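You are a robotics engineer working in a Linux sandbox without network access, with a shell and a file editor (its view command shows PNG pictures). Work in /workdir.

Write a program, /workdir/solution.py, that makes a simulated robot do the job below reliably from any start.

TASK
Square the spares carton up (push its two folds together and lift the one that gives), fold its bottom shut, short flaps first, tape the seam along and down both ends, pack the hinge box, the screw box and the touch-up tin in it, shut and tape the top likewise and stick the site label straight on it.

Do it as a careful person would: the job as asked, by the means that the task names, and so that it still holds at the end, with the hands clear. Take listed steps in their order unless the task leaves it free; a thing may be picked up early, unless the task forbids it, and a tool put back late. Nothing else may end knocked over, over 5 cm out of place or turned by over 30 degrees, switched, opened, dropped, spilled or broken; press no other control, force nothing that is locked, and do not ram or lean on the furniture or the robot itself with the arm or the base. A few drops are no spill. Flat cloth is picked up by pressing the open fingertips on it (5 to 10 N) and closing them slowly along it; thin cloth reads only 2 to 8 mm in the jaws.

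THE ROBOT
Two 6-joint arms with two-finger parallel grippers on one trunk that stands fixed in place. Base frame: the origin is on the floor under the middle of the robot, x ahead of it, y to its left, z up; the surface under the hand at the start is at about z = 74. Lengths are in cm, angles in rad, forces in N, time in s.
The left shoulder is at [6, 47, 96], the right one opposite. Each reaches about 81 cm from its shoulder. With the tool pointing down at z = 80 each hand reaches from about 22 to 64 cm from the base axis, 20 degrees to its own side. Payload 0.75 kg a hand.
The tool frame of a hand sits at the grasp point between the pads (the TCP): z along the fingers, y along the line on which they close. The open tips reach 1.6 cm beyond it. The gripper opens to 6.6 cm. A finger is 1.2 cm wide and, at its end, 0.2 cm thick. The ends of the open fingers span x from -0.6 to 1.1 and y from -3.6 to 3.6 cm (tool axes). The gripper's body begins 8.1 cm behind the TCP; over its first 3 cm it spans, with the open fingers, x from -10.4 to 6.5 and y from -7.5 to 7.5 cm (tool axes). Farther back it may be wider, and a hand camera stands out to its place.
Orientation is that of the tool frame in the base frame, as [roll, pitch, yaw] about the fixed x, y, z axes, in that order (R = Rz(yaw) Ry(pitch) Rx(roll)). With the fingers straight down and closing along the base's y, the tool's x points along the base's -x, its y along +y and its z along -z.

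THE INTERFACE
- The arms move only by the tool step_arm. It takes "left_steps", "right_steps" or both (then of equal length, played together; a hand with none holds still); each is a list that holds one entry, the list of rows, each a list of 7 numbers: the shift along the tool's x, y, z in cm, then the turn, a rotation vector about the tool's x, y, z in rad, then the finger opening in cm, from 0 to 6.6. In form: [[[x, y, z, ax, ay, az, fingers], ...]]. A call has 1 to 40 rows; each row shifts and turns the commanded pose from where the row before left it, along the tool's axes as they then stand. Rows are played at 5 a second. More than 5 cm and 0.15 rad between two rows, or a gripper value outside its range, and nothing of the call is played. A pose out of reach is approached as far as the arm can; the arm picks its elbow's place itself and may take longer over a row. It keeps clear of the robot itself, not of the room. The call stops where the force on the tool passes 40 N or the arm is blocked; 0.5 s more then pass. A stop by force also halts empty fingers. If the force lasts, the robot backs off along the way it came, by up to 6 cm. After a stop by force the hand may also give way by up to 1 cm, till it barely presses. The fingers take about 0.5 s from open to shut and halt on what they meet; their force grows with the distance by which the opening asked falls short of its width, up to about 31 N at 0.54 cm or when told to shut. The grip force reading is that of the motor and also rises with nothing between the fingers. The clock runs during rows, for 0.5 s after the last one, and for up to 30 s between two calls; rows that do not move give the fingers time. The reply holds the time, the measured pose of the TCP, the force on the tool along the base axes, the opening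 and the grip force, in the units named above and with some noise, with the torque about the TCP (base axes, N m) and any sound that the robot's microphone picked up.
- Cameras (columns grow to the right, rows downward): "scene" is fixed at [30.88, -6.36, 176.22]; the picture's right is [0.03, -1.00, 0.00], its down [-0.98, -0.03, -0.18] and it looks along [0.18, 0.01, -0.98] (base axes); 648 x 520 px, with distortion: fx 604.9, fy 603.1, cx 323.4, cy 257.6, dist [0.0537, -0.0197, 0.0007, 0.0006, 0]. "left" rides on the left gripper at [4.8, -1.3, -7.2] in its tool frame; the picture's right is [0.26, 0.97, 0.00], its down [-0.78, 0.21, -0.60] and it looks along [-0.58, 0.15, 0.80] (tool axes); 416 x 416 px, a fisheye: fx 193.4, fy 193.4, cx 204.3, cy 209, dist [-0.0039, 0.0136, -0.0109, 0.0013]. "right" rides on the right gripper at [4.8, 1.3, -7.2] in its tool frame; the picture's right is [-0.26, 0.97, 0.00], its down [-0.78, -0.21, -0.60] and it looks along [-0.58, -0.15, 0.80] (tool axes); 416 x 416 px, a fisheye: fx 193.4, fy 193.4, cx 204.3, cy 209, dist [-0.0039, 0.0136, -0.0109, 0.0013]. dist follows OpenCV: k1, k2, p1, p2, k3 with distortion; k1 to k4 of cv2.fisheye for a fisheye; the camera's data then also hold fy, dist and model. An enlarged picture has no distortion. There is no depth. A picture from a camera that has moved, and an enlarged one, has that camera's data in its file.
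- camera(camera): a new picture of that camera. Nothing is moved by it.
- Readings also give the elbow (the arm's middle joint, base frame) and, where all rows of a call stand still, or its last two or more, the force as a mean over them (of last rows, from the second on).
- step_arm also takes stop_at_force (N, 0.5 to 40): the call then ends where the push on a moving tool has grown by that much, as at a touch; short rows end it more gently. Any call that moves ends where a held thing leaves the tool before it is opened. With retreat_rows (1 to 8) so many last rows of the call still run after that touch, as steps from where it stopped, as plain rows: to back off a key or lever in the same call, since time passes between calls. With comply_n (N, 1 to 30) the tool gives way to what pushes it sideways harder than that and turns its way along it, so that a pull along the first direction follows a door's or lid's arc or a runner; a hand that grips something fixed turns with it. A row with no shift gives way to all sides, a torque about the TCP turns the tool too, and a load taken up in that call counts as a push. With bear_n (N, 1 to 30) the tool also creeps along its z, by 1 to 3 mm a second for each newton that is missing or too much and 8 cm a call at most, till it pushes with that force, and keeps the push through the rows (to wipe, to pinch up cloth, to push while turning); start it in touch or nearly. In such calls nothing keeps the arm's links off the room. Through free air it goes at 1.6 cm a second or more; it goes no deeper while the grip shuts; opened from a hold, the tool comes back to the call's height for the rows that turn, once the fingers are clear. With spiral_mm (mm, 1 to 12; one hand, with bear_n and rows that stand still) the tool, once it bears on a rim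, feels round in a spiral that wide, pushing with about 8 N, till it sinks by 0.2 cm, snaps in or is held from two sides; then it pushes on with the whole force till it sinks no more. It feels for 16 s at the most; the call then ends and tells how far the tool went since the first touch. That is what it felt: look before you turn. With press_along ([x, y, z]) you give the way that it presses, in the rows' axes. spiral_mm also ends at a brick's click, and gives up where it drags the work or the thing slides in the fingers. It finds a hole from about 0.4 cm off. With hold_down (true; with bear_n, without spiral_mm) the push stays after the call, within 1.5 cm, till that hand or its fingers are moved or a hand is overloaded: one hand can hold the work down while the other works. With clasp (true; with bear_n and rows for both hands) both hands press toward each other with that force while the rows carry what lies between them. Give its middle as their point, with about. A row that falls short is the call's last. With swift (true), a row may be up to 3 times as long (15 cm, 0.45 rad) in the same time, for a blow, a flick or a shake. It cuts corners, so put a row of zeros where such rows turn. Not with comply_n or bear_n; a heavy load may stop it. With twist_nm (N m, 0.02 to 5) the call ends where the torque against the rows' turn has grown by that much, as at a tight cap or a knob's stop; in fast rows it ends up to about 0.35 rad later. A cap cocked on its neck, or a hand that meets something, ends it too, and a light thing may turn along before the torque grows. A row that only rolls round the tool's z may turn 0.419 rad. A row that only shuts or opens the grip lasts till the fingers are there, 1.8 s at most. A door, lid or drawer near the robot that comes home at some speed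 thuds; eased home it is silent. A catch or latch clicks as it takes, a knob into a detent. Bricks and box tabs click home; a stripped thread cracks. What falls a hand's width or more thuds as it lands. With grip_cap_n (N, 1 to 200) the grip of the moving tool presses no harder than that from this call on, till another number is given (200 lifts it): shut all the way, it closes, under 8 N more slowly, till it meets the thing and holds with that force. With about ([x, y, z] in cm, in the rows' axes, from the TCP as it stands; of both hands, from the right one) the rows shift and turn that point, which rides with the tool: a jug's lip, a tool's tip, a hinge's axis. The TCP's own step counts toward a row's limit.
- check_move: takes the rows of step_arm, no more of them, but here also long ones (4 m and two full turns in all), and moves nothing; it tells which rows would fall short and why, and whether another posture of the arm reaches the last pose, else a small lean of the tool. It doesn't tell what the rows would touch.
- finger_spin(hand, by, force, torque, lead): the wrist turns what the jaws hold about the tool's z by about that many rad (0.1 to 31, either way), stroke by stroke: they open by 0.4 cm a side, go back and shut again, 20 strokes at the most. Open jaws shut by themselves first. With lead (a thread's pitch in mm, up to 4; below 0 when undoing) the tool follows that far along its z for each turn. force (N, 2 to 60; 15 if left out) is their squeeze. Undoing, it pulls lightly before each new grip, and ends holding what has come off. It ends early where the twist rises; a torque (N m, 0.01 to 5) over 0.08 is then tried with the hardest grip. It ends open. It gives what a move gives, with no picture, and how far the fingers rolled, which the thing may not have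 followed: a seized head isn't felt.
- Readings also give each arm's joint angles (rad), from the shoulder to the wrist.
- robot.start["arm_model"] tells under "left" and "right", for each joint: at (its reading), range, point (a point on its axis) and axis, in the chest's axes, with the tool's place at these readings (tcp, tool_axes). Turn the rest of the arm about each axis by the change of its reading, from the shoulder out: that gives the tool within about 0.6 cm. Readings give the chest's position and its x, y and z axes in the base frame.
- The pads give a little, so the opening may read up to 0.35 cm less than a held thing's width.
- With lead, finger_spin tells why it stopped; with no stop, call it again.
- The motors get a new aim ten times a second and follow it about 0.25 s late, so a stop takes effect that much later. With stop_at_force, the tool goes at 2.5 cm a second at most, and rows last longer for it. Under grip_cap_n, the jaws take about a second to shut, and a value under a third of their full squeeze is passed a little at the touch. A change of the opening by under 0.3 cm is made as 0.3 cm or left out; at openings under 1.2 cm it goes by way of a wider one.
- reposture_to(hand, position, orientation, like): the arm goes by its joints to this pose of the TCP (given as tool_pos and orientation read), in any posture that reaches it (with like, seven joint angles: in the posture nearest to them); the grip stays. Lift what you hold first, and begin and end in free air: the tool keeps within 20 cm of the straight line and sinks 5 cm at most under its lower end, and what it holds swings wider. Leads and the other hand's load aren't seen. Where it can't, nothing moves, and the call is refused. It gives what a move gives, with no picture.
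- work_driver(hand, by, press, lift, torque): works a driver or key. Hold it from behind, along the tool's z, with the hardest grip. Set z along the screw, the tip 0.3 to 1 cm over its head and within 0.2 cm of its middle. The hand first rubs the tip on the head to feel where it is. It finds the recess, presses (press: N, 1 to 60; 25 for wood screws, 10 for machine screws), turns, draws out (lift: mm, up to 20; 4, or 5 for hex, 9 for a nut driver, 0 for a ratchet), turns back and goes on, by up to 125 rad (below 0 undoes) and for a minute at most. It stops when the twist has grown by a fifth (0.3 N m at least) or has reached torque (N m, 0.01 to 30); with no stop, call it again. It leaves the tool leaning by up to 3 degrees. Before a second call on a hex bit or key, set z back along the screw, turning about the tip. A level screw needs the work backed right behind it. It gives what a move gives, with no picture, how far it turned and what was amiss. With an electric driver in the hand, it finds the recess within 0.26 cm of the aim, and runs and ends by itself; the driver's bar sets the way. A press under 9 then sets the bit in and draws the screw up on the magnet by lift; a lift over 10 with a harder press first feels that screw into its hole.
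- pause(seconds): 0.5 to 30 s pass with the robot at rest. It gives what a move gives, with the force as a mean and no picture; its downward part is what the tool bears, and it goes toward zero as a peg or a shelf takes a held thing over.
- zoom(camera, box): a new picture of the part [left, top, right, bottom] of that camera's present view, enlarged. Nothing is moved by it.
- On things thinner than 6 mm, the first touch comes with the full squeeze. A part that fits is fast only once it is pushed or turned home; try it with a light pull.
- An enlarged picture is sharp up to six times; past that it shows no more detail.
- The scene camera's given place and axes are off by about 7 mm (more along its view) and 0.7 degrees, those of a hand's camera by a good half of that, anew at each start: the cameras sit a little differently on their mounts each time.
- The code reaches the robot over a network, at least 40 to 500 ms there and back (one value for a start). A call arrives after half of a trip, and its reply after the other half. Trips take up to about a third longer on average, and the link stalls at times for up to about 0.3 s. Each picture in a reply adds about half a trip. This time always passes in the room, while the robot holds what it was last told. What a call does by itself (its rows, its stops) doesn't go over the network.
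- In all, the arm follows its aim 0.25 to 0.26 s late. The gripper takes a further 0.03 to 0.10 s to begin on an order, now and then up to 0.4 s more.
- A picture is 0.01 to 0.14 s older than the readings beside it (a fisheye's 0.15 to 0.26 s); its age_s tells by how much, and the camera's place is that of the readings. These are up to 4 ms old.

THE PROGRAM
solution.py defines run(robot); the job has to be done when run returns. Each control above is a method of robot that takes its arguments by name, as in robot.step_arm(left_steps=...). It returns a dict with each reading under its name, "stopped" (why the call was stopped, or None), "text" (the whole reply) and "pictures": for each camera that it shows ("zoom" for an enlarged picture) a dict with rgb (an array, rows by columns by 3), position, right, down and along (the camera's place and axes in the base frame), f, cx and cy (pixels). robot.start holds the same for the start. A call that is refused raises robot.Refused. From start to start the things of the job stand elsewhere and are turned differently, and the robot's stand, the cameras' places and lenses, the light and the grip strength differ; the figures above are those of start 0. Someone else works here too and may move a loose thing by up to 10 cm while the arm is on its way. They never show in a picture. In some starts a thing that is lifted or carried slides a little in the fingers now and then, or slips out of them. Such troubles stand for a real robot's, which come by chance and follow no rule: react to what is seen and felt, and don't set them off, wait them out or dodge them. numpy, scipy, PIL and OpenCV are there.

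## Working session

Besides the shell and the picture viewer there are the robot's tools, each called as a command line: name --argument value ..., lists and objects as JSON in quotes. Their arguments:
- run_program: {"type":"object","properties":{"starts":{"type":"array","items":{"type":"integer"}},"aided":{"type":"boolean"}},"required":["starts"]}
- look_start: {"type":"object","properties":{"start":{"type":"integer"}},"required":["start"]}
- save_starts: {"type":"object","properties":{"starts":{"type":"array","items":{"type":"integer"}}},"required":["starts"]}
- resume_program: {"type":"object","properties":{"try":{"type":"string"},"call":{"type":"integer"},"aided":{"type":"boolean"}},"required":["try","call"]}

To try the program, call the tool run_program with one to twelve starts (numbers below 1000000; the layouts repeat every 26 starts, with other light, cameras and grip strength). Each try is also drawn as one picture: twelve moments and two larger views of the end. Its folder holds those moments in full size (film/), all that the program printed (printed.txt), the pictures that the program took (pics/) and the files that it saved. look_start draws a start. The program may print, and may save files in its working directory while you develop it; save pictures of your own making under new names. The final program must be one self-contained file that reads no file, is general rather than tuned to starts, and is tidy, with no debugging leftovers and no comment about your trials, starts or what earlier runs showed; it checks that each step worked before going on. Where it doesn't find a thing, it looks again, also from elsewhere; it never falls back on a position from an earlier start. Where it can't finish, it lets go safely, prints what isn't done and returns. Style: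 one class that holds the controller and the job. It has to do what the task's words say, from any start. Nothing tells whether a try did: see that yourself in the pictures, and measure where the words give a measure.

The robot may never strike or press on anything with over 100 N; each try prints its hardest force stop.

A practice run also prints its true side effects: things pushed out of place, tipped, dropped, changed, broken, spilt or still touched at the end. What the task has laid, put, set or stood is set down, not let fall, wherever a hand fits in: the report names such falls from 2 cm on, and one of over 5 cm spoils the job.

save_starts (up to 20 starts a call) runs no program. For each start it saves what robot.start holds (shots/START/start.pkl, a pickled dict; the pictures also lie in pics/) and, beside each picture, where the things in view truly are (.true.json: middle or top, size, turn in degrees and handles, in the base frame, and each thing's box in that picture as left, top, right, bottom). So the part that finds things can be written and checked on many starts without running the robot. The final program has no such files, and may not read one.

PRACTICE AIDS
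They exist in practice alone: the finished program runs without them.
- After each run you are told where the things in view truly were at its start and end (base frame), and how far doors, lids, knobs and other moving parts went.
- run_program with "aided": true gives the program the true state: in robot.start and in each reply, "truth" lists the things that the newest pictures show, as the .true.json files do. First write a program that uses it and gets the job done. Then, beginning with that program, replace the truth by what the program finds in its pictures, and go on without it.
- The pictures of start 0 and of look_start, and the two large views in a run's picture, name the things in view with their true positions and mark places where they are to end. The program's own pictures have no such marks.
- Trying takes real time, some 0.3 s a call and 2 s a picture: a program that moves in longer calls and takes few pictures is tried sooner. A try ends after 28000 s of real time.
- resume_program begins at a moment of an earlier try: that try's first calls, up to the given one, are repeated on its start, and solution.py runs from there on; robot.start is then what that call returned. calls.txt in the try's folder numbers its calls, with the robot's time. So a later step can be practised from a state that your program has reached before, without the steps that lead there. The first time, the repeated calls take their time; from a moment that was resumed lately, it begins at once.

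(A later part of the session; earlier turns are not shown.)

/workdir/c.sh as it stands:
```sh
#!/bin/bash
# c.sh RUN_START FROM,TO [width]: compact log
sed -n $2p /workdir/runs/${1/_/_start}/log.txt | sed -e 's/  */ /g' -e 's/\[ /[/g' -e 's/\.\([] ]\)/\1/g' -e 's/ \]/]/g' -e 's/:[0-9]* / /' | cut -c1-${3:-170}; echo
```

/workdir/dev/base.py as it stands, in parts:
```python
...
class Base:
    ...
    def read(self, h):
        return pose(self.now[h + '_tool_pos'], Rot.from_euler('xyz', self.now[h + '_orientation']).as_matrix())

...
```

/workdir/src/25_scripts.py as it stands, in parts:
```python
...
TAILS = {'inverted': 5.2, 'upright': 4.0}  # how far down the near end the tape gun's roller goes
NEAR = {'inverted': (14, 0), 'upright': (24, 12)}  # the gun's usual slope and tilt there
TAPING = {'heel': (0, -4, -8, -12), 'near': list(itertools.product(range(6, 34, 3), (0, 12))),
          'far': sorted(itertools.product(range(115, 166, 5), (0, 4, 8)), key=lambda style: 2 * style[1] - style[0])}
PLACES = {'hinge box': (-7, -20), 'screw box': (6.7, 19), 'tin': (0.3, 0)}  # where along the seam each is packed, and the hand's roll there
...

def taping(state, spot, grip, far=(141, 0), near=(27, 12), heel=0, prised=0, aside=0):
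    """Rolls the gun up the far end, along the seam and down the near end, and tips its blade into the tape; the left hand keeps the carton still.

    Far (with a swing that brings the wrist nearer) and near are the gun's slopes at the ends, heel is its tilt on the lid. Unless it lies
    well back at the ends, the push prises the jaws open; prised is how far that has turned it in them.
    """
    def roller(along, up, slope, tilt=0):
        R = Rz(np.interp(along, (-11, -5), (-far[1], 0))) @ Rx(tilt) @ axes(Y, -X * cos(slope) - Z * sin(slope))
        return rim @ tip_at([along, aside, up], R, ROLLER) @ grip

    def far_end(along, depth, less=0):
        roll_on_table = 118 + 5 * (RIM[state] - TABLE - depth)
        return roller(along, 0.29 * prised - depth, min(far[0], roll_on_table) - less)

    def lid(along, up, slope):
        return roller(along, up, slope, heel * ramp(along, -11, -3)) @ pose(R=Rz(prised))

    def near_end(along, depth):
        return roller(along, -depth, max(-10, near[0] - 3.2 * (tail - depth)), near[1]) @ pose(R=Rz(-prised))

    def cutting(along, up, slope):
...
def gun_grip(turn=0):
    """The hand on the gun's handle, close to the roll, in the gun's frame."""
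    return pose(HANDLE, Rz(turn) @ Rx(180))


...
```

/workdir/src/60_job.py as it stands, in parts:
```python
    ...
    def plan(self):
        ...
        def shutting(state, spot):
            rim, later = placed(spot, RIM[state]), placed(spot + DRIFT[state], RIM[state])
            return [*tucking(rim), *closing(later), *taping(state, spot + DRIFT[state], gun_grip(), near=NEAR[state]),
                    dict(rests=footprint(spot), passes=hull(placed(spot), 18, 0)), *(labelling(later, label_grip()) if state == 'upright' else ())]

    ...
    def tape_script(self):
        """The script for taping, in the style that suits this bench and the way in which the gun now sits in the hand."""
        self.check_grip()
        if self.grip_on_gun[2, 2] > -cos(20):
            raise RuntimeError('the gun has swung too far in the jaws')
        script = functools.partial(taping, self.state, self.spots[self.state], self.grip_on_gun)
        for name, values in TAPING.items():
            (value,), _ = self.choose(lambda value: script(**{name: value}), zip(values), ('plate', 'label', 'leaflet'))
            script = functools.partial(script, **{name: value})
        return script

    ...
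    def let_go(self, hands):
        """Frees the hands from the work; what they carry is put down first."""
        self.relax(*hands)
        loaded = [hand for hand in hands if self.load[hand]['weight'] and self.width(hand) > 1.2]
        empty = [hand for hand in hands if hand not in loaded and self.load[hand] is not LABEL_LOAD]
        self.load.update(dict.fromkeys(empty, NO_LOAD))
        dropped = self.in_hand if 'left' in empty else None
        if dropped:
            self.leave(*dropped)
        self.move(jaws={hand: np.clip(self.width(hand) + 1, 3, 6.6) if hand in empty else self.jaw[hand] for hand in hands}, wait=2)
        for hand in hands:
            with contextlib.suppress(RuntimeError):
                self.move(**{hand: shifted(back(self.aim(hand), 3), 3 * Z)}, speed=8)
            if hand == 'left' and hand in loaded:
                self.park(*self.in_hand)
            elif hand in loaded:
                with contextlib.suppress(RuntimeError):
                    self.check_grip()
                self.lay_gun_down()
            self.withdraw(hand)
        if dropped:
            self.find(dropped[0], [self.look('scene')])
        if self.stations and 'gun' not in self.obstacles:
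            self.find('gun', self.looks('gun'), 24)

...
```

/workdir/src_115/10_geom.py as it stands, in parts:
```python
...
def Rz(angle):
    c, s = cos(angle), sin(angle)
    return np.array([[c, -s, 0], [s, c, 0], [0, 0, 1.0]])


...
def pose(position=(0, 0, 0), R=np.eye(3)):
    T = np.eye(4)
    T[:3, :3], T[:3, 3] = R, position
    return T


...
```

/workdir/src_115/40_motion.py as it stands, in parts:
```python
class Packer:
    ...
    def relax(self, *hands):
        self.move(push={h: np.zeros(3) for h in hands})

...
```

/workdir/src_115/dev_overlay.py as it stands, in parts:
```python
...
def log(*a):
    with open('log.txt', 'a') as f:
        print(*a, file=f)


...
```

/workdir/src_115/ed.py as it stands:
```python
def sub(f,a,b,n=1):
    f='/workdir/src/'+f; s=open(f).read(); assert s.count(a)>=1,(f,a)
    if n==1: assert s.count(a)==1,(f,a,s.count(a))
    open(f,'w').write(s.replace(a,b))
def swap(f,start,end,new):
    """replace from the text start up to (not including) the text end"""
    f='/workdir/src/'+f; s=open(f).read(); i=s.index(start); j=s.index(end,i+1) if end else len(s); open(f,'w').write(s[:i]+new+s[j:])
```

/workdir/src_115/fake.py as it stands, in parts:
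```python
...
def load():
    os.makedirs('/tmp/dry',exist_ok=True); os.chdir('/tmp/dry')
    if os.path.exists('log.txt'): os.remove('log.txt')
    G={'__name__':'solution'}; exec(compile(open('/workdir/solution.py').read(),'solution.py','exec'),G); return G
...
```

View /tmp/a.png

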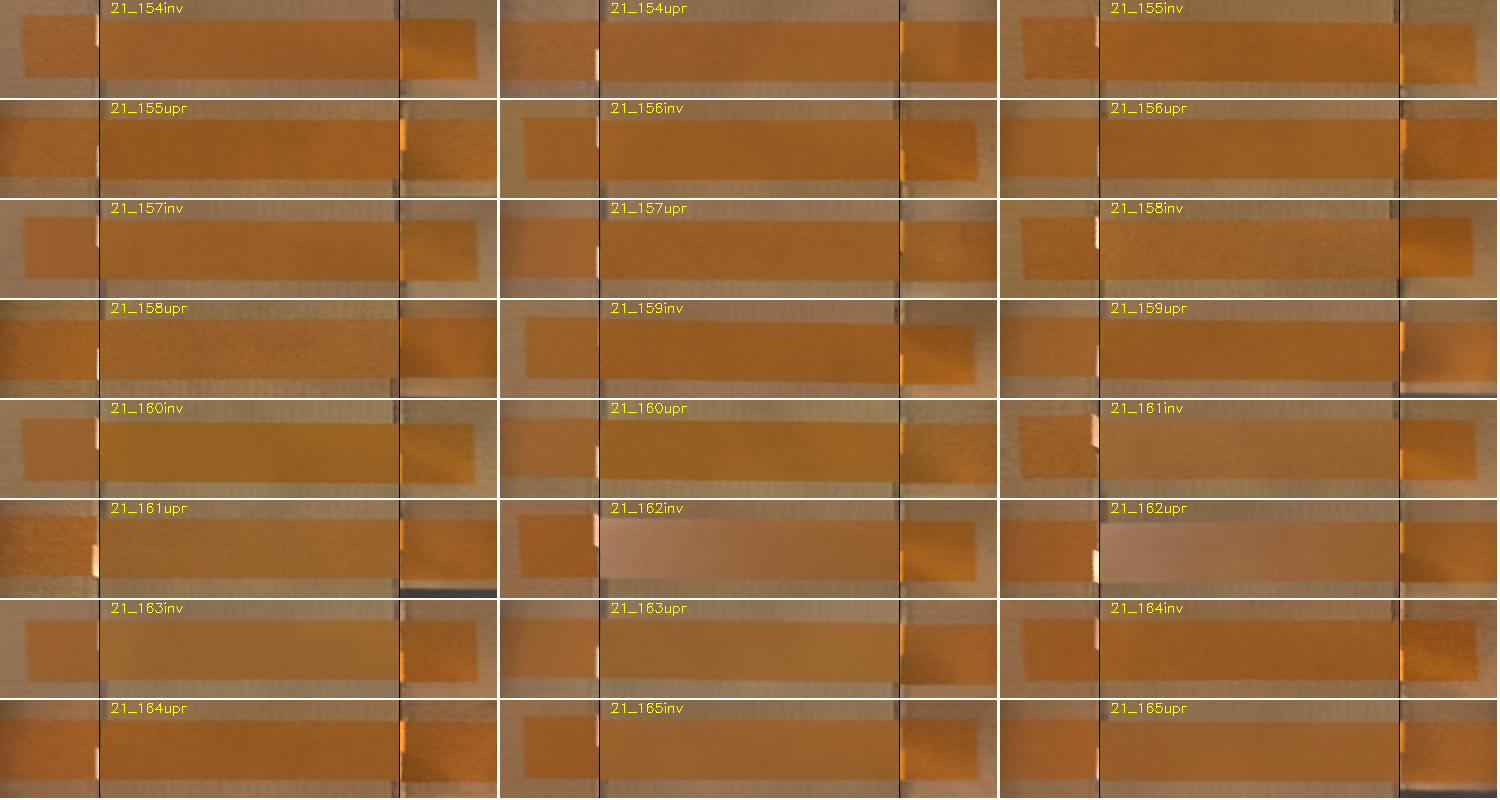

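```bash
cd /workdir; ./c.sh 121_155 592,625 230; ./c.sh 121_165 528,542 230; ./c.sh 121_160 186,210 150
```

```text
[539] lay_tape R p[17.6 7.3 89.8] e[-0.1 0.2 -0.2] F[-6 10 -8] w2.2 roller [13.7 -0.2 -1.3] aim [13.6 0 -1.3] s12
 cell 24 0 0 0 rip
 NOTE 540 heard rip
[540] lay_tape R p[18.5 7.1 89.8] e[0.2 0.1 0] F[-6 10 -9] w2.26 roller [13.4 -0.1 -2.4] aim [13.6 0 -2.6] s16
 cell 25 0 0 3 rip
[541] lay_tape R p[19.4 6.8 89.6] e[0.4 0 0] F[-5 8 -9] w2.32 roller [12.8 -0.3 -3] aim [13.1 -0.1 -3.2] s17
[542] lay_tape R p[19.4 6.8 89.4] e[0.4 -0 -0.1] F[-1 4 -8] w2.32
 NOTE 543 right hand out of reach, approached as far as the arm can row 7 (row 7: the arm would meet the robot's body; short by 0.5 cm and 0.035 rad) | heard: rip
[543] lay_tape R p[18.9 6.9 89.2] e[0 0 0] F[-7 5 -2] w2.38 roller [12.5 -0.4 -2.1] aim [12.5 -0.4 -2.1] s12
TROUBLE a move ended early out of reach [('tape', 2044), ('lay_tape', 2424), ('lay_tape', 2032)]
 T btf=90 ftf=90 ltf=90 rtf=90 bw=92 lw=88 rw=88 | spares [36.0, -19.5, 79.2] y145.0 t90
 NOTE 545 right hand out of reach, approached as far as the arm can row 1 (row 1: the arm would meet the robot's body; short by 1.1 cm and 0.052 rad)
[545] let_go R p[18.9 6.9 89.2] e[0 0 0] F[-7 4 -2] w2.38
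TROUBLE a move ended early out of reach [('let_go', 2152), ('relax', 1202)]
 T btf=90 ftf=90 ltf=90 rtf=90 bw=92 lw=88 rw=88 | spares [36.0, -19.5, 79.2] y145.0 t90
[547] let_go R p[18.9 6.9 89.2] e[0 0 0] F[-6 6 -2] w2.38
[548] let_go R p[18.9 6.9 89.2] e[0 0 0] F[-8 5 -2] w2.38
[549] let_go R p[18.3 4.4 92.9] e[1.2 -0.2 -0] F[-1 9 -10] w2.46 roller [11.8 2.6 1.4] aim [12.8 2.5 1.6] s13
 slip [0.54 0.52 0.49 0.53 0.33 0.21] roller [-1.02 0 2.82] swing -6.6
 gun in hand (age 0) centre [1 -0.7 -1.7] handle [0.9 1.2 0.3] pivot 11.7
 NOTE 552 heard snap
[552] lay_gun_down R p[41.3 -39.9 132.5] e[-0.7 -0.9 1.4] F[4 3 -1] w2.18 roller [-3.9 11.8 43.5] aim [-3.2 11.3 42.7] s142
TROUBLE reposture_to was refused it found no way there; nothing moved [('let_go', 2168), ('lay_gun_down', 2004), ('travel', 1295), ('reposture', 1213), ('call', 2257), ('call', 1084)]
 T btf=90 ftf=90 ltf=90 rtf=90 bw=92 lw=88 rw=88 | spares [36.0, -19.5, 79.2] y145.0 t90
[555] let_go R p[41.6 -39.3 131.7] e[-0.4 -0.3 0.6] F[-1 1 -2] w2.18
[556] let_go R p[41.6 -39.3 131.7] e[-0.4 -0.3 0.6] F[-1 2 -1] w2.18
[557] let_go R p[39.1 -39.4 133.5] e[0 -0.1 0.1] F[-0 -0 -6] w2.18 roller [-1 13.2 45.1] aim [-0.9 13.2 45] s146
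 slip [0.77 0.79 0.79 0.77 0.52 0.21] roller [0.38 0 -2.19] swing 7.1
 gun in hand (age 0) centre [-0.2 0.1 0.6] handle [-0.3 0.1 0.5] pivot -0.5
[560] lay_gun_down R p[42.3 -39.8 130] e[0 -0.3 0.1] F[0 -0 -2] w2.18 roller [-8.1 13.7 59] aim [-7.9 13.4 58.9] s-129
[562] lay_gun_down R p[43.9 -60.8 86.3] e[-0.3 0.1 -0.6] F[1 -1 -2] w2.18 roller [-46.6 33.2 -1.6] aim [-47 33 -0.6] s1
[563] lay_gun_down R p[47.5 -61.8 76.7] e[0.1 0.1 0.1] F[2 -2 -3] w2.18 roller [-50.9 33.3 -6.8] aim [-50.9 33.5 -7] s-0
[564] lay_gun_down R p[47.4 -61.9 76.3] e[-0 0 0] F[-3 0 8] w2.18
[565] lay_gun_down R p[47.3 -61.9 76.1] e[-0.1 0.1 -0.2] F[-0 -0 2] w3.78

[476] lay_tape R p[18.2 7.8 89.5] e[0.2 0 -0.4] F[-4 10 -9] w2.21 roller [13.4 -0.1 -1.5] aim [13.6 0 -1.3] s11
 cell 24 0 0 0 rip
[477] lay_tape R p[18.9 7.6 89.6] e[0.4 -0.1 -0.2] F[-5 8 -8] w2.25 roller [13 -0.2 -2.4] aim [13.5 -0 -2.5] s15
[478] lay_tape R p[19 7.5 89.4] e[0.4 -0.2 -0.4] F[1 2 -7] w2.25
 NOTE 479 right hand out of reach, approached as far as the arm can row 6 (row 6: the arm would meet the robot's body; short by 0.5 cm and 0.017 rad) | heard: rip
[479] lay_tape R p[19.6 7.4 89.2] e[0 0 0] F[-4 4 -1] w2.39 roller [12.1 -0.4 -2] aim [12.1 -0.4 -2] s12
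TROUBLE a move ended early out of reach [('tape', 2044), ('lay_tape', 2424), ('lay_tape', 2032)]
 T btf=90 ftf=90 ltf=90 rtf=90 bw=92 lw=88 rw=88 | spares [34.7, -19.9, 79.2] y141.0 t90
 NOTE 481 right hand out of reach, approached as far as the arm can row 1 (row 1: the arm would meet the robot's body; short by 1.7 cm and 0.052 rad)
[481] let_go R p[20.2 7.2 89.1] e[0 0 0] F[-4 3 -3] w2.43
TROUBLE a move ended early out of reach [('let_go', 2152), ('relax', 1202)]
 T btf=90 ftf=90 ltf=90 rtf=90 bw=92 lw=88 rw=88 | spares [34.7, -19.9, 79.2] y141.0 t90
[483] let_go R p[20.4 7.1 89] e[0.3 -0.1 -0.1] F[-4 5 -2] w2.46
[484] let_go R p[20.5 7.1 89] e[0.3 -0.1 -0.1] F[-4 4 -3] w2.46
[485] let_go R p[19.4 4.9 92.8] e[1.3 -0.3 0] F[-2 8 -9] w2.49 roller [10.7 2.5 1.7] aim [11.8 2.5 1.6] s12

 slip [0.85 0.85 0.85 0.85 0.13 0.18] roller [0.15 0 -0.58] swing 2.2
 gun in hand (age 0) centre [-0.2 0 -0.2] handle [-0.3 0.2 -0.5] pivot -1.8
 style {'heel' 0, 'near': (6, 0), 'far': (165, 0)}
[203] tape R p[41 -34.7 121] e[-0.4 0.1 -0.7] F[5 1 -0] w2.18 roller [-4.8 6.7 37.8] aim [-5.5 6.6 38.8] s-151
[205] tape R p[66 -28.3 91.7] e[-0.3 0.2 -1] F[-7 -0 -0] w2.18 roller [-15.6 0.2 -5.9] aim [-16 0 -5] s153
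 slip [0.58 0.58 0.58 0.71 0.79 0.4] roller [-0.07 0 -3.39] swing 10.2
 gun in hand (age 0) centre [-0 -0.1 0.9] handle [0.1 -0.1 -0.6] pivot -9.4
 style {'heel' 0, 'near': (6, 0), 'far': (165, 0)}
[208] lay_tape R p[65.3 -28.4 90.2] e[0.1 -0.2 -0.1] F[-8 -0 -1] w2.18 roller [-14.6 -0 -4.7] aim [-14.4 0 -4.7] s162
[209] lay_tape R p[64.5 -27.5 89.4] e[-0.1 0.3 -0.1] F[6 -4 -3] w2.18 roller [-13.4 -0.1 -4.7] aim [-13.6 0 -4.5] s165
[210] lay_tape R p[64.5 -27.6 89.2] e[-0.2 0.2 -0.3] F[-1 0 -2] w2.18
[211] lay_tape R p[64.5 -27.6 89.9] e[-0.1 0.2 -0.1] F[16 -5 -10] w2.18 roller [-13.4 -0 -4.4] aim [-13.6 0 -4] s164
[212] lay_tape R p[64.5 -27.7 90.1] e[-0.2 0.1 0] F[6 0 -8] w2.18
[213] lay_tape R p[63.9 -28.4 90] e[-0.2 0.3 -0.1] F[16 -5 -11] w2.18 roller [-13.3 1.2 -4.5] aim [-13.6 1.1 -4] s164
[214] lay_tape R p[63.9 -28.4 90.2] e[-0.2 0.3 0.1] F[6 -0 -9] w2.18
[215] lay_tape R p[65.1 -26.5 90] e[-0.1 0.3 -0] F[17 -5 -10] w2.18 roller [-13.4 -1.2 -4.4] aim [-13.6 -1.1 -4] s164
[216] lay_tape R p[65.2 -26.6 90] e[-0.1 0.3 -0.1] F[10 -1 -10] w2.18
[217] lay_tape R p[64.5 -27.5 90] e[-0.2 0.3 -0.1] F[19 -7 -11] w2.18 roller [-13.3 -0 -4.4] aim [-13.6 0 -4] s164
[218] lay_tape R p[64.4 -27.7 90.1] e[-0.3 0.1 0] F[7 -1 -9] w2.18
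[219] lay_tape R p[63.7 -28.6 90] e[-0.1 0.5 -0.1] F[19 -5 -10] w2.18 roller [-13.2 1.4 -4.3] aim [-13.6 1.6 -4] s164
[220] lay_tape R p[63.6 -28.8 90] e[-0.2 0.3 -0] F[10 -0 -9] w2.18
[221] lay_tape R p[65.3 -26.2 90] e[-0.2 0.2 -0.1] F[20 -6 -10] w2.18 roller [-13.4 -1.6 -4.4] aim [-13.6 -1.6 -4] s164
 cell 2 6 None 0
TROUBLE the tape does not take [('tape', 2046)]
 T bbf=90 fbf=90 lbf=90 rbf=90 btf=-2 ltf=0 bw=92 lw=88 rw=88 | spares [32.2, -18.8, 87.6] y-33.0 t90 | inside [36.9, -11.5, 92.1] y-33.0 tNone
```

```bash
cd /workdir; cat > /tmp/sw.py <<'E'
import glob,re,numpy as np
rows=[]
for r in ('110','115','121'):
  for d in sorted(glob.glob(f'runs/{r}_start*')):
    L=open(d+'/log.txt').read().split('\n')
    for i,l in enumerate(L):
        if l.startswith('  slip') and 'gun in hand' in L[i+1] and 'style' in L[i+2]:
            n=[float(x) for x in re.findall(r'-?\d+\.\d*',l)]; m=[float(x) for x in re.findall(r'-?\d+\.\d*',L[i+1])]
            second='lay_tape' in L[i+3]+L[i+4]
            call=int(re.findall(r'^\[(\d+)\]',[x for x in L[:i] if x.startswith('[')][-1])[0])
            ez=m[2]+(m[2]-m[5])/9.3*14.1
            if 'age 0' in L[i+1]: rows.append((second,d[5:],call,n[:6],n[8],n[9],round(ez,1)))
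for s in (False,True):
    e=np.array([r[-1] for r in rows if r[0]==s]); print(s,len(e),e.mean().round(2),e.std().round(2),np.percentile(e,(0,5,25,50,75,95,100)).round(1))
for r in rows:
    if r[0] and abs(r[-1]+0.2)>1.1: print(r[1:])
E
python3 /tmp/sw.py; sed -n 55,117p src/20_shapes.py
```

```text
False 73 -0.15 0.51 [-1.7 -0.9 -0.5 -0.2  0.3  0.6  1.1]
True 72 -0.04 0.68 [-1.3 -0.9 -0.5  0.   0.3  0.9  3.2]
('110_start133', 428, [0.77, 0.79, 0.79, 0.79, 0.8, 0.16], -2.27, 5.1, 1.3)
('121_start160', 205, [0.58, 0.58, 0.58, 0.71, 0.79, 0.4], -3.39, 10.2, 3.2)
    """The bottom's rim as the carton lies on a long wall; the spot is that wall's, yaw along the tube, then the corner angle."""
    return placed(spot) @ pose([-5.1, -8.5 * cos(spot[3]), 0.4 + 8.5 * sin(spot[3])], np.column_stack([Y, -Z, -X]))


def slipped(slip):
    """The gun's frame after it has slid along and across its handle and swung between the pads."""
    return pose(HANDLE + [slip[0], 0, slip[1]], Ry(slip[2])) @ pose(-HANDLE)


def printed(colour, size, band):
    """A box with a coloured band (middle, size) on its white lid."""
    return [part('any', (0, 0, size[2] / 2), size), part('white', (0, 0, size[2]), (*size[:2], 0.02)),
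            part(colour, (*band[0], size[2]), (*band[1], 0.04))]


SHAPES = {
    'flat': [part('face', (0, -17, 1.35), (10.1, 24, 0.02)), part('face', (0, -16.85, 1.35), (27.3, 23.7, 0.02))]
    + moved(pose([0, -5, 1.35], Rx(-2)), [part('face', (0, 8.5, 0), (9.4, 17, 0.02)), part('face', (0, 8.3, 0), (26.55, 16.6, 0.02))]),
    'hinge box': printed('blue', GOODS['hinge box'], ((0, 1.89), (11.45, 1.42))),
    'screw box': printed('red', GOODS['screw box'], ((2.59, 0), (2.03, 4.8))),
    'tin': [part('green', (0, 0, 4), (3.53, 3.53, 0.02), True)],
    'gun': [part('red', (3.65, 0.9, 5.5), (7.56, 7.56, 0.02), True), part('orange', (3.65, 0.9, 5.3), (11, 11, 0.02), True),
            part('red', (-8.7, -1.75, 2.8), (12.9, 2.05, 3.2))],
    'leaflet': [part('paper', (1, 0, 0.3), (2, 42, 0.02)), part('any', (7, 0, 0.3), (10, 50, 0.02))],
    'label': [part('pale', (0, 0, 7.5), (11.5, 7.7, 0.02)), part('dark', (2.6, 0, 3.7), (11.8, 12, 7.4))],
    'hanging label': moved(pose((RIM['upright'] - TABLE + 7.8) * Z, Ry(35)), [part('plain', (5.7, 0, 0), (11.4, 7.6, 0.02))]),
    'stuck label': [part('plain', (5.7, 0, RIM['upright'] - TABLE), (11.4, 7.6, 0.02))],
}
BULK = {'gun': [((-8.5, -1.75, 0), (13.6, 2.4, 9.6)), ((11, -3.5, 0), (9, 6, 11.6)),
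                *(((3.65, 0.9, 0), (*size, 11.6)) for size in ((11, 5), (8.6, 8.6), (5, 11)))],
        'leaflet': [((13, 0, -9.5), (34, 42, 20))],
        'label': [((2.6, 0, 0), (11.8, 12, 15)), ((0, 0, 0), (11.5, 7.7, 15))], 'tin': [((0, 0, 2), (4.8, 4.8, 4))]}


def shape(name, spot):
    """A thing's parts: colour, frame, half sizes and whether it is a disc."""
    if name == 'lying':
        return moved(lying(spot), tube(spot[3]))
    if name == 'slip':
        return moved(slipped(spot), SHAPES['gun'])
    if name in RIM:
        return moved(placed(spot, RIM[name]), tube(spot[3], spot[4:], 90 * (name == 'upright')))
    return moved(placed(spot), SHAPES[name])


def bulk(name, spot):
    """The room that a thing takes up, as an obstacle."""
    frame = placed(spot)
    if name in BULK:
        lean = pose(R=Ry(-60 * (name == 'leaflet')))
        return [box for middle, size in BULK[name] for box in block(frame @ lean @ pose(middle), size)]
    signs = np.array(list(itertools.product((-1, 1), repeat=3)))
    corners = np.vstack([app(inv(frame) @ p[1], signs * p[2]) for p in shape(name, spot)])
    low, high = corners.min(axis=0) * [1, 1, 0], corners.max(axis=0)
    return block(frame @ pose((low + high) / 2), high - low)


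CARTON = ('flat', 'lying', 'inverted', 'upright')
SEARCH = {'flat': ((44, -13, 0), 22), 'label': ((57, 14, 0), 22), 'leaflet': ((68, -20, 0), 18), 'gun': ((49, -55, 0), 20),
          **dict.fromkeys(GOODS, ((44, 18, 0), 30))}  # the part of the bench in which each thing is first looked for
TURNS = {'flat': range(-48, 49, 4), 'label': range(-60, 61, 6), 'leaflet': range(-20, 21, 2), 'gun': range(-54, 61, 6),
         'hinge box': range(0, 360, 10), 'screw box': range(0, 360, 12), 'tin': [0]}
```

```bash
cd /workdir/src; cat > /tmp/e1.py <<'E'
from ed import *
sub('25_scripts.py', """NEAR = {'inverted': (14, 0), 'upright': (24, 12)}  # the gun's usual slope and tilt there
TAPING = {'heel': (0, -4, -8, -12), 'near': list(itertools.product(range(6, 34, 3), (0, 12))),
""", """FLATTEST = {'inverted': 6, 'upright': 24}  # the gun's least slope there, with the hand over the robot's plate
NEAR = {'inverted': (8, 0), 'upright': (0, 12)}  # the further slope and the tilt that are planned for
TAPING = {'heel': (0, -4, -8, -12), 'near': list(itertools.product(range(0, 28, 3), (0, 12))),
""")
sub('25_scripts.py', "near=(27, 12), heel=0", "near=(3, 12), heel=0")
sub('25_scripts.py', """        return roller(along, -depth, max(-10, near[0] - 3.2 * (tail - depth)), near[1]) @ pose(R=Rz(-prised))
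""", """        slope = max(-10, FLATTEST[state] + near[0] + prised / 4 - 3.2 * (tail - depth))
        return roller(along, -depth, slope, near[1]) @ pose(R=Rz(-prised))
""")
sub('25_scripts.py', """    Far (with a swing that brings the wrist nearer) and near are the gun's slopes at the ends, heel is its tilt on the lid. Unless it lies
    well back at the ends, the push prises the jaws open; prised is how far that has turned it in them.
""", """    Far (with a swing that brings the wrist nearer) and near (with a tilt) set the gun's slopes at the ends, heel is its tilt on the lid.
    Unless it lies well back at the ends, the push prises the jaws open; prised is how far that has turned it in them.
""")
sub('60_job.py', """        self.relax(*hands)
        loaded""", """        with contextlib.suppress(RuntimeError):
            self.relax(*hands)
        loaded""")
sub('60_job.py', "script = functools.partial(taping, self.state, self.spots[self.state], self.grip_on_gun)", "script = functools.partial(taping, self.state, self.spots[self.state], self.grip_on_gun, near=NEAR[self.state])")
sub('25_scripts.py', "def taping(state, spot, grip, far=(141, 0), near=(3, 12), heel=0,", "def taping(state, spot, grip, near, far=(141, 0), heel=0,")
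sub('60_job.py', "gun_grip(), near=NEAR[state])", "gun_grip(), NEAR[state])")
E
PYTHONPATH=. python3 /tmp/e1.py; ./st.sh - - 0 99; cd ..; python3 - <<'E'
import pickle,numpy as np
L=pickle.load(open('layouts.pkl','rb'))
for i in range(26):
    sp,e=L[i]; print(i,*[f"{k[:3]}{tuple(int(round(x)) for x in v)}".replace(' ','') for k,v in sp.items()],np.round(e))
E
cat src/55_finding.py
```

```text
0 hin(46,22,-91) scr(46,9,-25) tin(34,9,-113) lab(60,13,0) fla(50,-12,0) gun(51,-52,9) lea(76,-19,0) [30. 46.]
1 hin(38,16,174) scr(29,33,93) tin(29,24,175) lab(56,23,0) fla(45,-2,0) gun(45,-44,9) lea(69,-11,0) [24. 30.]
2 fla(36,-10,8) hin(44,36,156) scr(33,20,-4) tin(56,10,86) lab(54,22,-6) gun(45,-49,27) lea(65,-14,2) [25. 48.]
3 fla(42,-7,-12) hin(42,26,-65) scr(39,42,-99) tin(30,20,22) lab(56,18,-14) gun(47,-48,-9) lea(69,-17,-10) [26. 50.]
4 fla(44,-11,15) hin(45,18,-83) scr(32,14,44) tin(33,23,87) lab(59,15,-7) gun(56,-47,9) lea(75,-4,-8) [24. 49.]
5 fla(37,-19,2) hin(44,7,-87) scr(34,4,-42) tin(36,21,161) lab(52,13,3) gun(51,-57,21) lea(63,-13,-2) [25. 41.]
6 fla(39,-19,27) hin(47,8,71) scr(38,5,-92) tin(33,17,60) gun(42,-60,6) lab(60,10,0) lea(69,-27,16) [25. 49.]
7 hin(43,16,116) scr(30,7,59) tin(32,24,-74) lab(56,13,0) fla(48,-14,-9) gun(45,-55,9) lea(70,-22,0) [24. 43.]
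8 fla(45,-9,19) hin(47,30,-106) scr(32,16,-97) tin(30,31,-164) lab(54,15,-1) gun(44,-49,3) lea(67,-23,-2) [24. 50.]
9 fla(43,-4,-16) hin(37,25,-12) scr(42,34,-179) tin(32,34,-15) lab(50,23,0) gun(41,-44,9) lea(65,-11,0) [38. 50.]
10 hin(45,9,98) scr(38,25,3) tin(29,16,-62) lab(56,13,0) fla(45,-12,0) gun(44,-53,9) lea(69,-20,0) [38. 45.]
11 hin(43,10,118) scr(32,5,-122) tin(32,16,82) lab(63,5,35) fla(44,-16,-12) gun(57,-56,-3) lea(62,-26,-2) [26. 42.]
12 fla(55,-20,-1) hin(45,0,-90) scr(47,12,8) tin(57,18,-37) lab(63,5,-21) gun(62,-60,3) lea(83,-23,-10) [36. 40.]
13 fla(46,-10,14) hin(56,34,-68) scr(47,15,27) tin(45,31,-94) lab(61,14,6) gun(61,-43,27) lea(83,-3,-10) [36. 50.]
14 fla(44,-7,-1) hin(44,24,-46) scr(45,12,-2) tin(30,23,79) lab(56,13,0) gun(45,-54,3) lea(70,-21,0) [24. 44.]
15 hin(44,15,9) scr(47,27,-97) tin(30,13,10) gun(46,-48,31) lab(62,17,-19) fla(47,-8,5) lea(65,-23,-2) [38. 44.]
16 fla(33,-15,37) hin(42,28,26) scr(29,4,178) tin(33,12,-63) gun(40,-57,16) lab(56,10,32) lea(71,-12,-4) [38. 45.]
17 fla(44,-12,-4) hin(43,11,74) scr(32,8,33) tin(46,26,-175) lab(60,12,-9) gun(44,-58,9) lea(76,-10,8) [38. 45.]
18 fla(41,-12,36) hin(45,17,-96) scr(34,12,-34) tin(33,21,-146) lab(58,20,-5) gun(44,-54,-3) lea(71,-10,8) [25. 48.]
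19 hin(39,15,-115) scr(39,1,11) tin(29,2,103) gun(43,-57,0) lab(52,8,8) fla(37,-19,-16) lea(68,-34,8) [36. 40.]
20 hin(48,18,-87) scr(34,12,-100) tin(48,30,-25) lab(60,18,0) fla(50,-6,0) gun(53,-48,9) lea(77,-15,2) [32. 49.]
21 hin(43,3,21) scr(30,0,-29) tin(30,17,47) gun(46,-58,5) lab(56,8,0) fla(45,-16,0) lea(71,-26,0) [25. 40.]
22 fla(41,-4,4) hin(43,20,78) scr(31,22,-26) tin(36,38,120) lab(54,27,-13) gun(44,-43,3) lea(75,-2,-2) [24. 50.]
23 hin(43,7,93) scr(36,-8,25) tin(32,5,14) lab(56,1,-5) fla(52,-27,-36) gun(55,-69,9) lea(76,-26,-4) [27. 29.]
24 fla(46,-7,11) hin(52,27,124) scr(42,13,-77) tin(38,27,-78) lab(65,19,0) gun(56,-48,-3) lea(78,-10,-10) [34. 48.]
25 hin(47,5,-82) scr(38,17,178) tin(39,9,6) lab(57,16,5) fla(52,-18,6) gun(49,-61,-9) lea(75,-18,-12) [30. 41.]

    # ------------------------------------------------------------ finding the things

    def note(self, name, spot):
        self.spots[name] = np.array(spot, float)
        self.obstacles['carton' if name in CARTON else name] = bulk(name, spot)
        if name in CARTON:
            self.state = name

    def seek(self, name, spot, views, reach=12, search=False):
        """Looks for a thing at a spot, then within reach (cm) of there; gives how well it fits, and where."""
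        def fitted(guess):
            spots, shares = self.fit(views, {name: guess}, (2, 1.2, 0.7, 0.4, 0.3))
            return shares[name], spots[name]
        result = (0, None) if search else fitted(spot)
        if result[0] > 0.8:
            return result
        return max(result, fitted(self.match(views, name, spot, reach, TURNS.get(name, range(-24, 25, 6)))[1]), key=lambda pair: pair[0])

    def find(self, name, views, reach=12, search=False):
        share, spot = self.seek(name, self.spots[name], views, reach, search)
        found = share > (0.4 if self.errors['scene'].any() else 0.2)
        if found:
            self.note(name, spot)
        return found

    def identify(self):
        """Finds the carton, and with that in which of its possible states it is."""
        views, guesses = self.looks(self.state), [(state, self.spots[state]) for state in self.possible or [self.state]]
        guesses += [(state, np.r_[spot[:3], corner]) for state, spot in guesses if state == 'lying' for corner in (20, 45)]
        share, spot, state = max(((*self.seek(*guess, views), guess[0]) for guess in guesses), key=lambda fit: fit[0])
        if self.possible == tuple(RIM):
            shut = self.shows('lit card', app(placed(spot, RIM['inverted']), [(x, y, 0) for x in range(-9, 10) for y in (-5, 0, 5)])) > 0.85
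            state = 'inverted' if shut else 'upright'
            share, spot = self.seek(state, np.r_[spot[:3], self.spots[state][3:]], views)
        if share > 0.5:
            self.note(state, spot)
        else:
            self.locate(state)
        self.possible = ()
        return state

    def withdraw(self, *hands):
        for hand in hands or HANDS:
            if np.abs(self.q[hand] - self.rest[hand]).max() > 0.1:
                self.travel(hand, self.rest[hand], speed=25)

    def resting(self, hand, camera):
        """A posture to wait in, in which the arm hides little of the bench from a camera at this place."""
        bench = grid(np.arange(26, 60, 2), np.arange(-34, 20, 2), TABLE + 8)
        postures = [REST + [turn, lean, -lean, 0, 0, 0] for lean in (0, -0.3) for turn in (0, -0.4, -0.8, 0.3)]
        return min(postures, key=lambda q: hidden(camera, bench, self.balls(hand, q) + [0, 0, 0, 1.5]).mean() + 0.03 * norm(q - REST))

    def above(self, hand, place):
        """The pose from which a hand's camera looks down on a place, past its fingers."""
        way = (place - shoulder(hand)) * [1, 1, 0]
        wrist = shoulder(hand) + np.clip(norm(way) - 4, 24, 45) * unit(way) + 33 * Z
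        return back(pose(wrist, axes(place - wrist, -way)), -HAND)

    def locate(self, name, guess=None, reach=12):
        """Finds a thing from where the hands are or, failing that, with a hand's camera over it."""
        if guess is not None:
            self.note(name, guess)
        if not self.find(name, self.looks(name), reach):
            hand = 'left' if self.spots[name][1] > -5 and not self.push['left'].any() or self.load['right']['weight'] else 'right'
            self.withdraw(hand)
            scene = self.look('scene')
            self.travel(hand, self.above(hand, placed(self.spots[name])[:3, 3]))
            if not self.find(name, [scene, self.look(hand)], 2 * reach):
                raise RuntimeError(f'the {name} {"carton " * (name in CARTON)}is not to be seen')
        return self.spots[name]

    def shows(self, colour, points):
        """The share of this colour at those of the points that the latest views can see; 0.5 if they see none."""
        maps, weights = self.overhead(self.latest, np.array([points]), [colour])
        return np.average(maps[colour], weights=weights.sum(axis=0)) if weights.max() > 1 else 0.5

    def confirm(self, colour, points, complaint):
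        if self.shows(colour, points) < 0.35:
            raise RuntimeError(complaint)

    def approach(self, name, script, camera=None):
        """Plays a script's first, free steps, following the thing if it has been moved meanwhile; gives the script as it then stands.

        If a hand's camera is named, the hand closes in by one more step, and the script is aimed by that camera alone.
        """
        for _ in range(4):
            before, steps = self.spots[name], script()
            hands = [hand for step in steps[:2] for hand in HANDS if step.get('free') and hand in step]
            self.play(steps, 0, len(hands) + bool(camera))
            if self.find(name, [self.look(camera)] if camera else self.looks(name)) and change(self.spots[name], before) < 1.5:
                self.note(name, self.spots[name] if camera else before)
                return script()
            self.withdraw(*hands)
            if change(self.locate(name, before), before) < 1:
                self.play(script(), 0, len(hands))
                return script()
        raise RuntimeError('the work does not keep still')

    def sights(self, hand, target):
        """Postures, as unlike as can be, from which a hand's camera sees the target."""
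        found, random = [], np.random.default_rng(0)
        heading, other = math.degrees(math.atan2(*(target - shoulder(hand))[1::-1])), self.balls(OTHER[hand], self.q[OTHER[hand]])
        for _ in range(600):
            wrist = shoulder(hand) + Rz(heading + random.uniform(-35, 35)) @ [random.uniform(28, 56), 0, random.uniform(4, 30)]
            R = axes(target - wrist, -Rz(heading)[:, 0]) @ Rz(random.uniform(-100, 100)) @ Ry(random.uniform(-5, 30)) @ Rx(random.uniform(-25, 25))
            q, spare = ik(hand, pose(wrist + HAND * R[:, 2], R))
            if spare > 2 and self.room(hand, q) > 0.3 and q[4] > 0.4:
                balls = self.balls(hand, q)
                if min(gap(balls, obstacle) for obstacle in self.obstacles.values()) > 3 and gap_between(balls, other) > 5:
                    found.append(q)
        chosen = [self.q[hand]]
        for _ in range(9):
            chosen.append(max(found, key=lambda q: norm((q - np.array(chosen)) * [2, 2, 2, 1, 1.5, 0.7]).min()))
        for i in range(1, 9):
            chosen[i:] = sorted(chosen[i:], key=lambda q: np.abs(q - chosen[i - 1]).max())
        return chosen[1:]

    def survey(self):
        """Looks at the bench from many sides, to find all things and how far the joints and cameras are off."""
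        self.obstacles['unknown'] = block(pose([60, 0, 78]), [200, 200, 12]) + block(pose([80, -15, 90]), [40, 80, 26])
        self.spots = {name: np.array(middle, float) for name, (middle, _) in SEARCH.items()}
        camera = np.array(self.robot.start['pictures']['scene']['position'])
        self.obstacles['camera'] = block(pose(camera), [8, 8, 8])
        self.rest = {hand: self.resting(hand, camera) for hand in HANDS}
        self.withdraw()
        views = [self.look('scene')]
        if not self.find('flat', views, SEARCH['flat'][1], True):
            self.locate('flat')
        first = self.spots['flat']
        for hand in HANDS:
            for q in self.sights(hand, app(placed(first), [0, -8.5, 1])):
                self.travel(hand, q, speed=25)
                views.append(self.look(hand))
            for x, y in ((42, 22), (50, 32)) if hand == 'left' else ((48, -52),):
                self.travel(hand, pose([x, y, 100], DOWN @ Ry(10)), speed=25)
                views.append(self.look(hand))
            self.withdraw(hand)
        if norm((self.locate('flat') - first) * [1, 1, 0.3]) > 1.2:
            raise RuntimeError('the carton was moved during the survey')
        spots, shares = self.fit(views, {'flat': first}, (5, 4, 3, 2, 1.2, 0.7, 0.4), calibrate=True)
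        if shares['flat'] < 0.3:
            raise RuntimeError('the views do not agree')
        self.note('flat', spots['flat'])
        for name in ('label', 'gun', *GOODS):
            if not self.find(name, views, SEARCH[name][1], True):
                self.locate(name, reach=SEARCH[name][1])
        things = {name: self.spots[name] for name in ('flat', 'label', 'gun', *GOODS)}
        for name, spot in self.fit(views, things, (0.7, 0.4, 0.3), calibrate=True)[0].items():
            self.note(name, spot)
        self.note('leaflet', self.match(views, 'leaflet', self.spots['leaflet'], SEARCH['leaflet'][1], TURNS['leaflet'])[1])
        front = self.table_edge(views, grid(np.arange(39, 19, -0.25), np.arange(-60, 30, 0.5), TABLE), 0.09)[0]
        left = self.table_edge(views, grid(np.arange(front + 2, 72, 0.5), np.arange(24, 50, 0.25), TABLE).swapaxes(0, 1), 0.2)[1]
        self.edges = (front, left)
        del self.obstacles['unknown']
```

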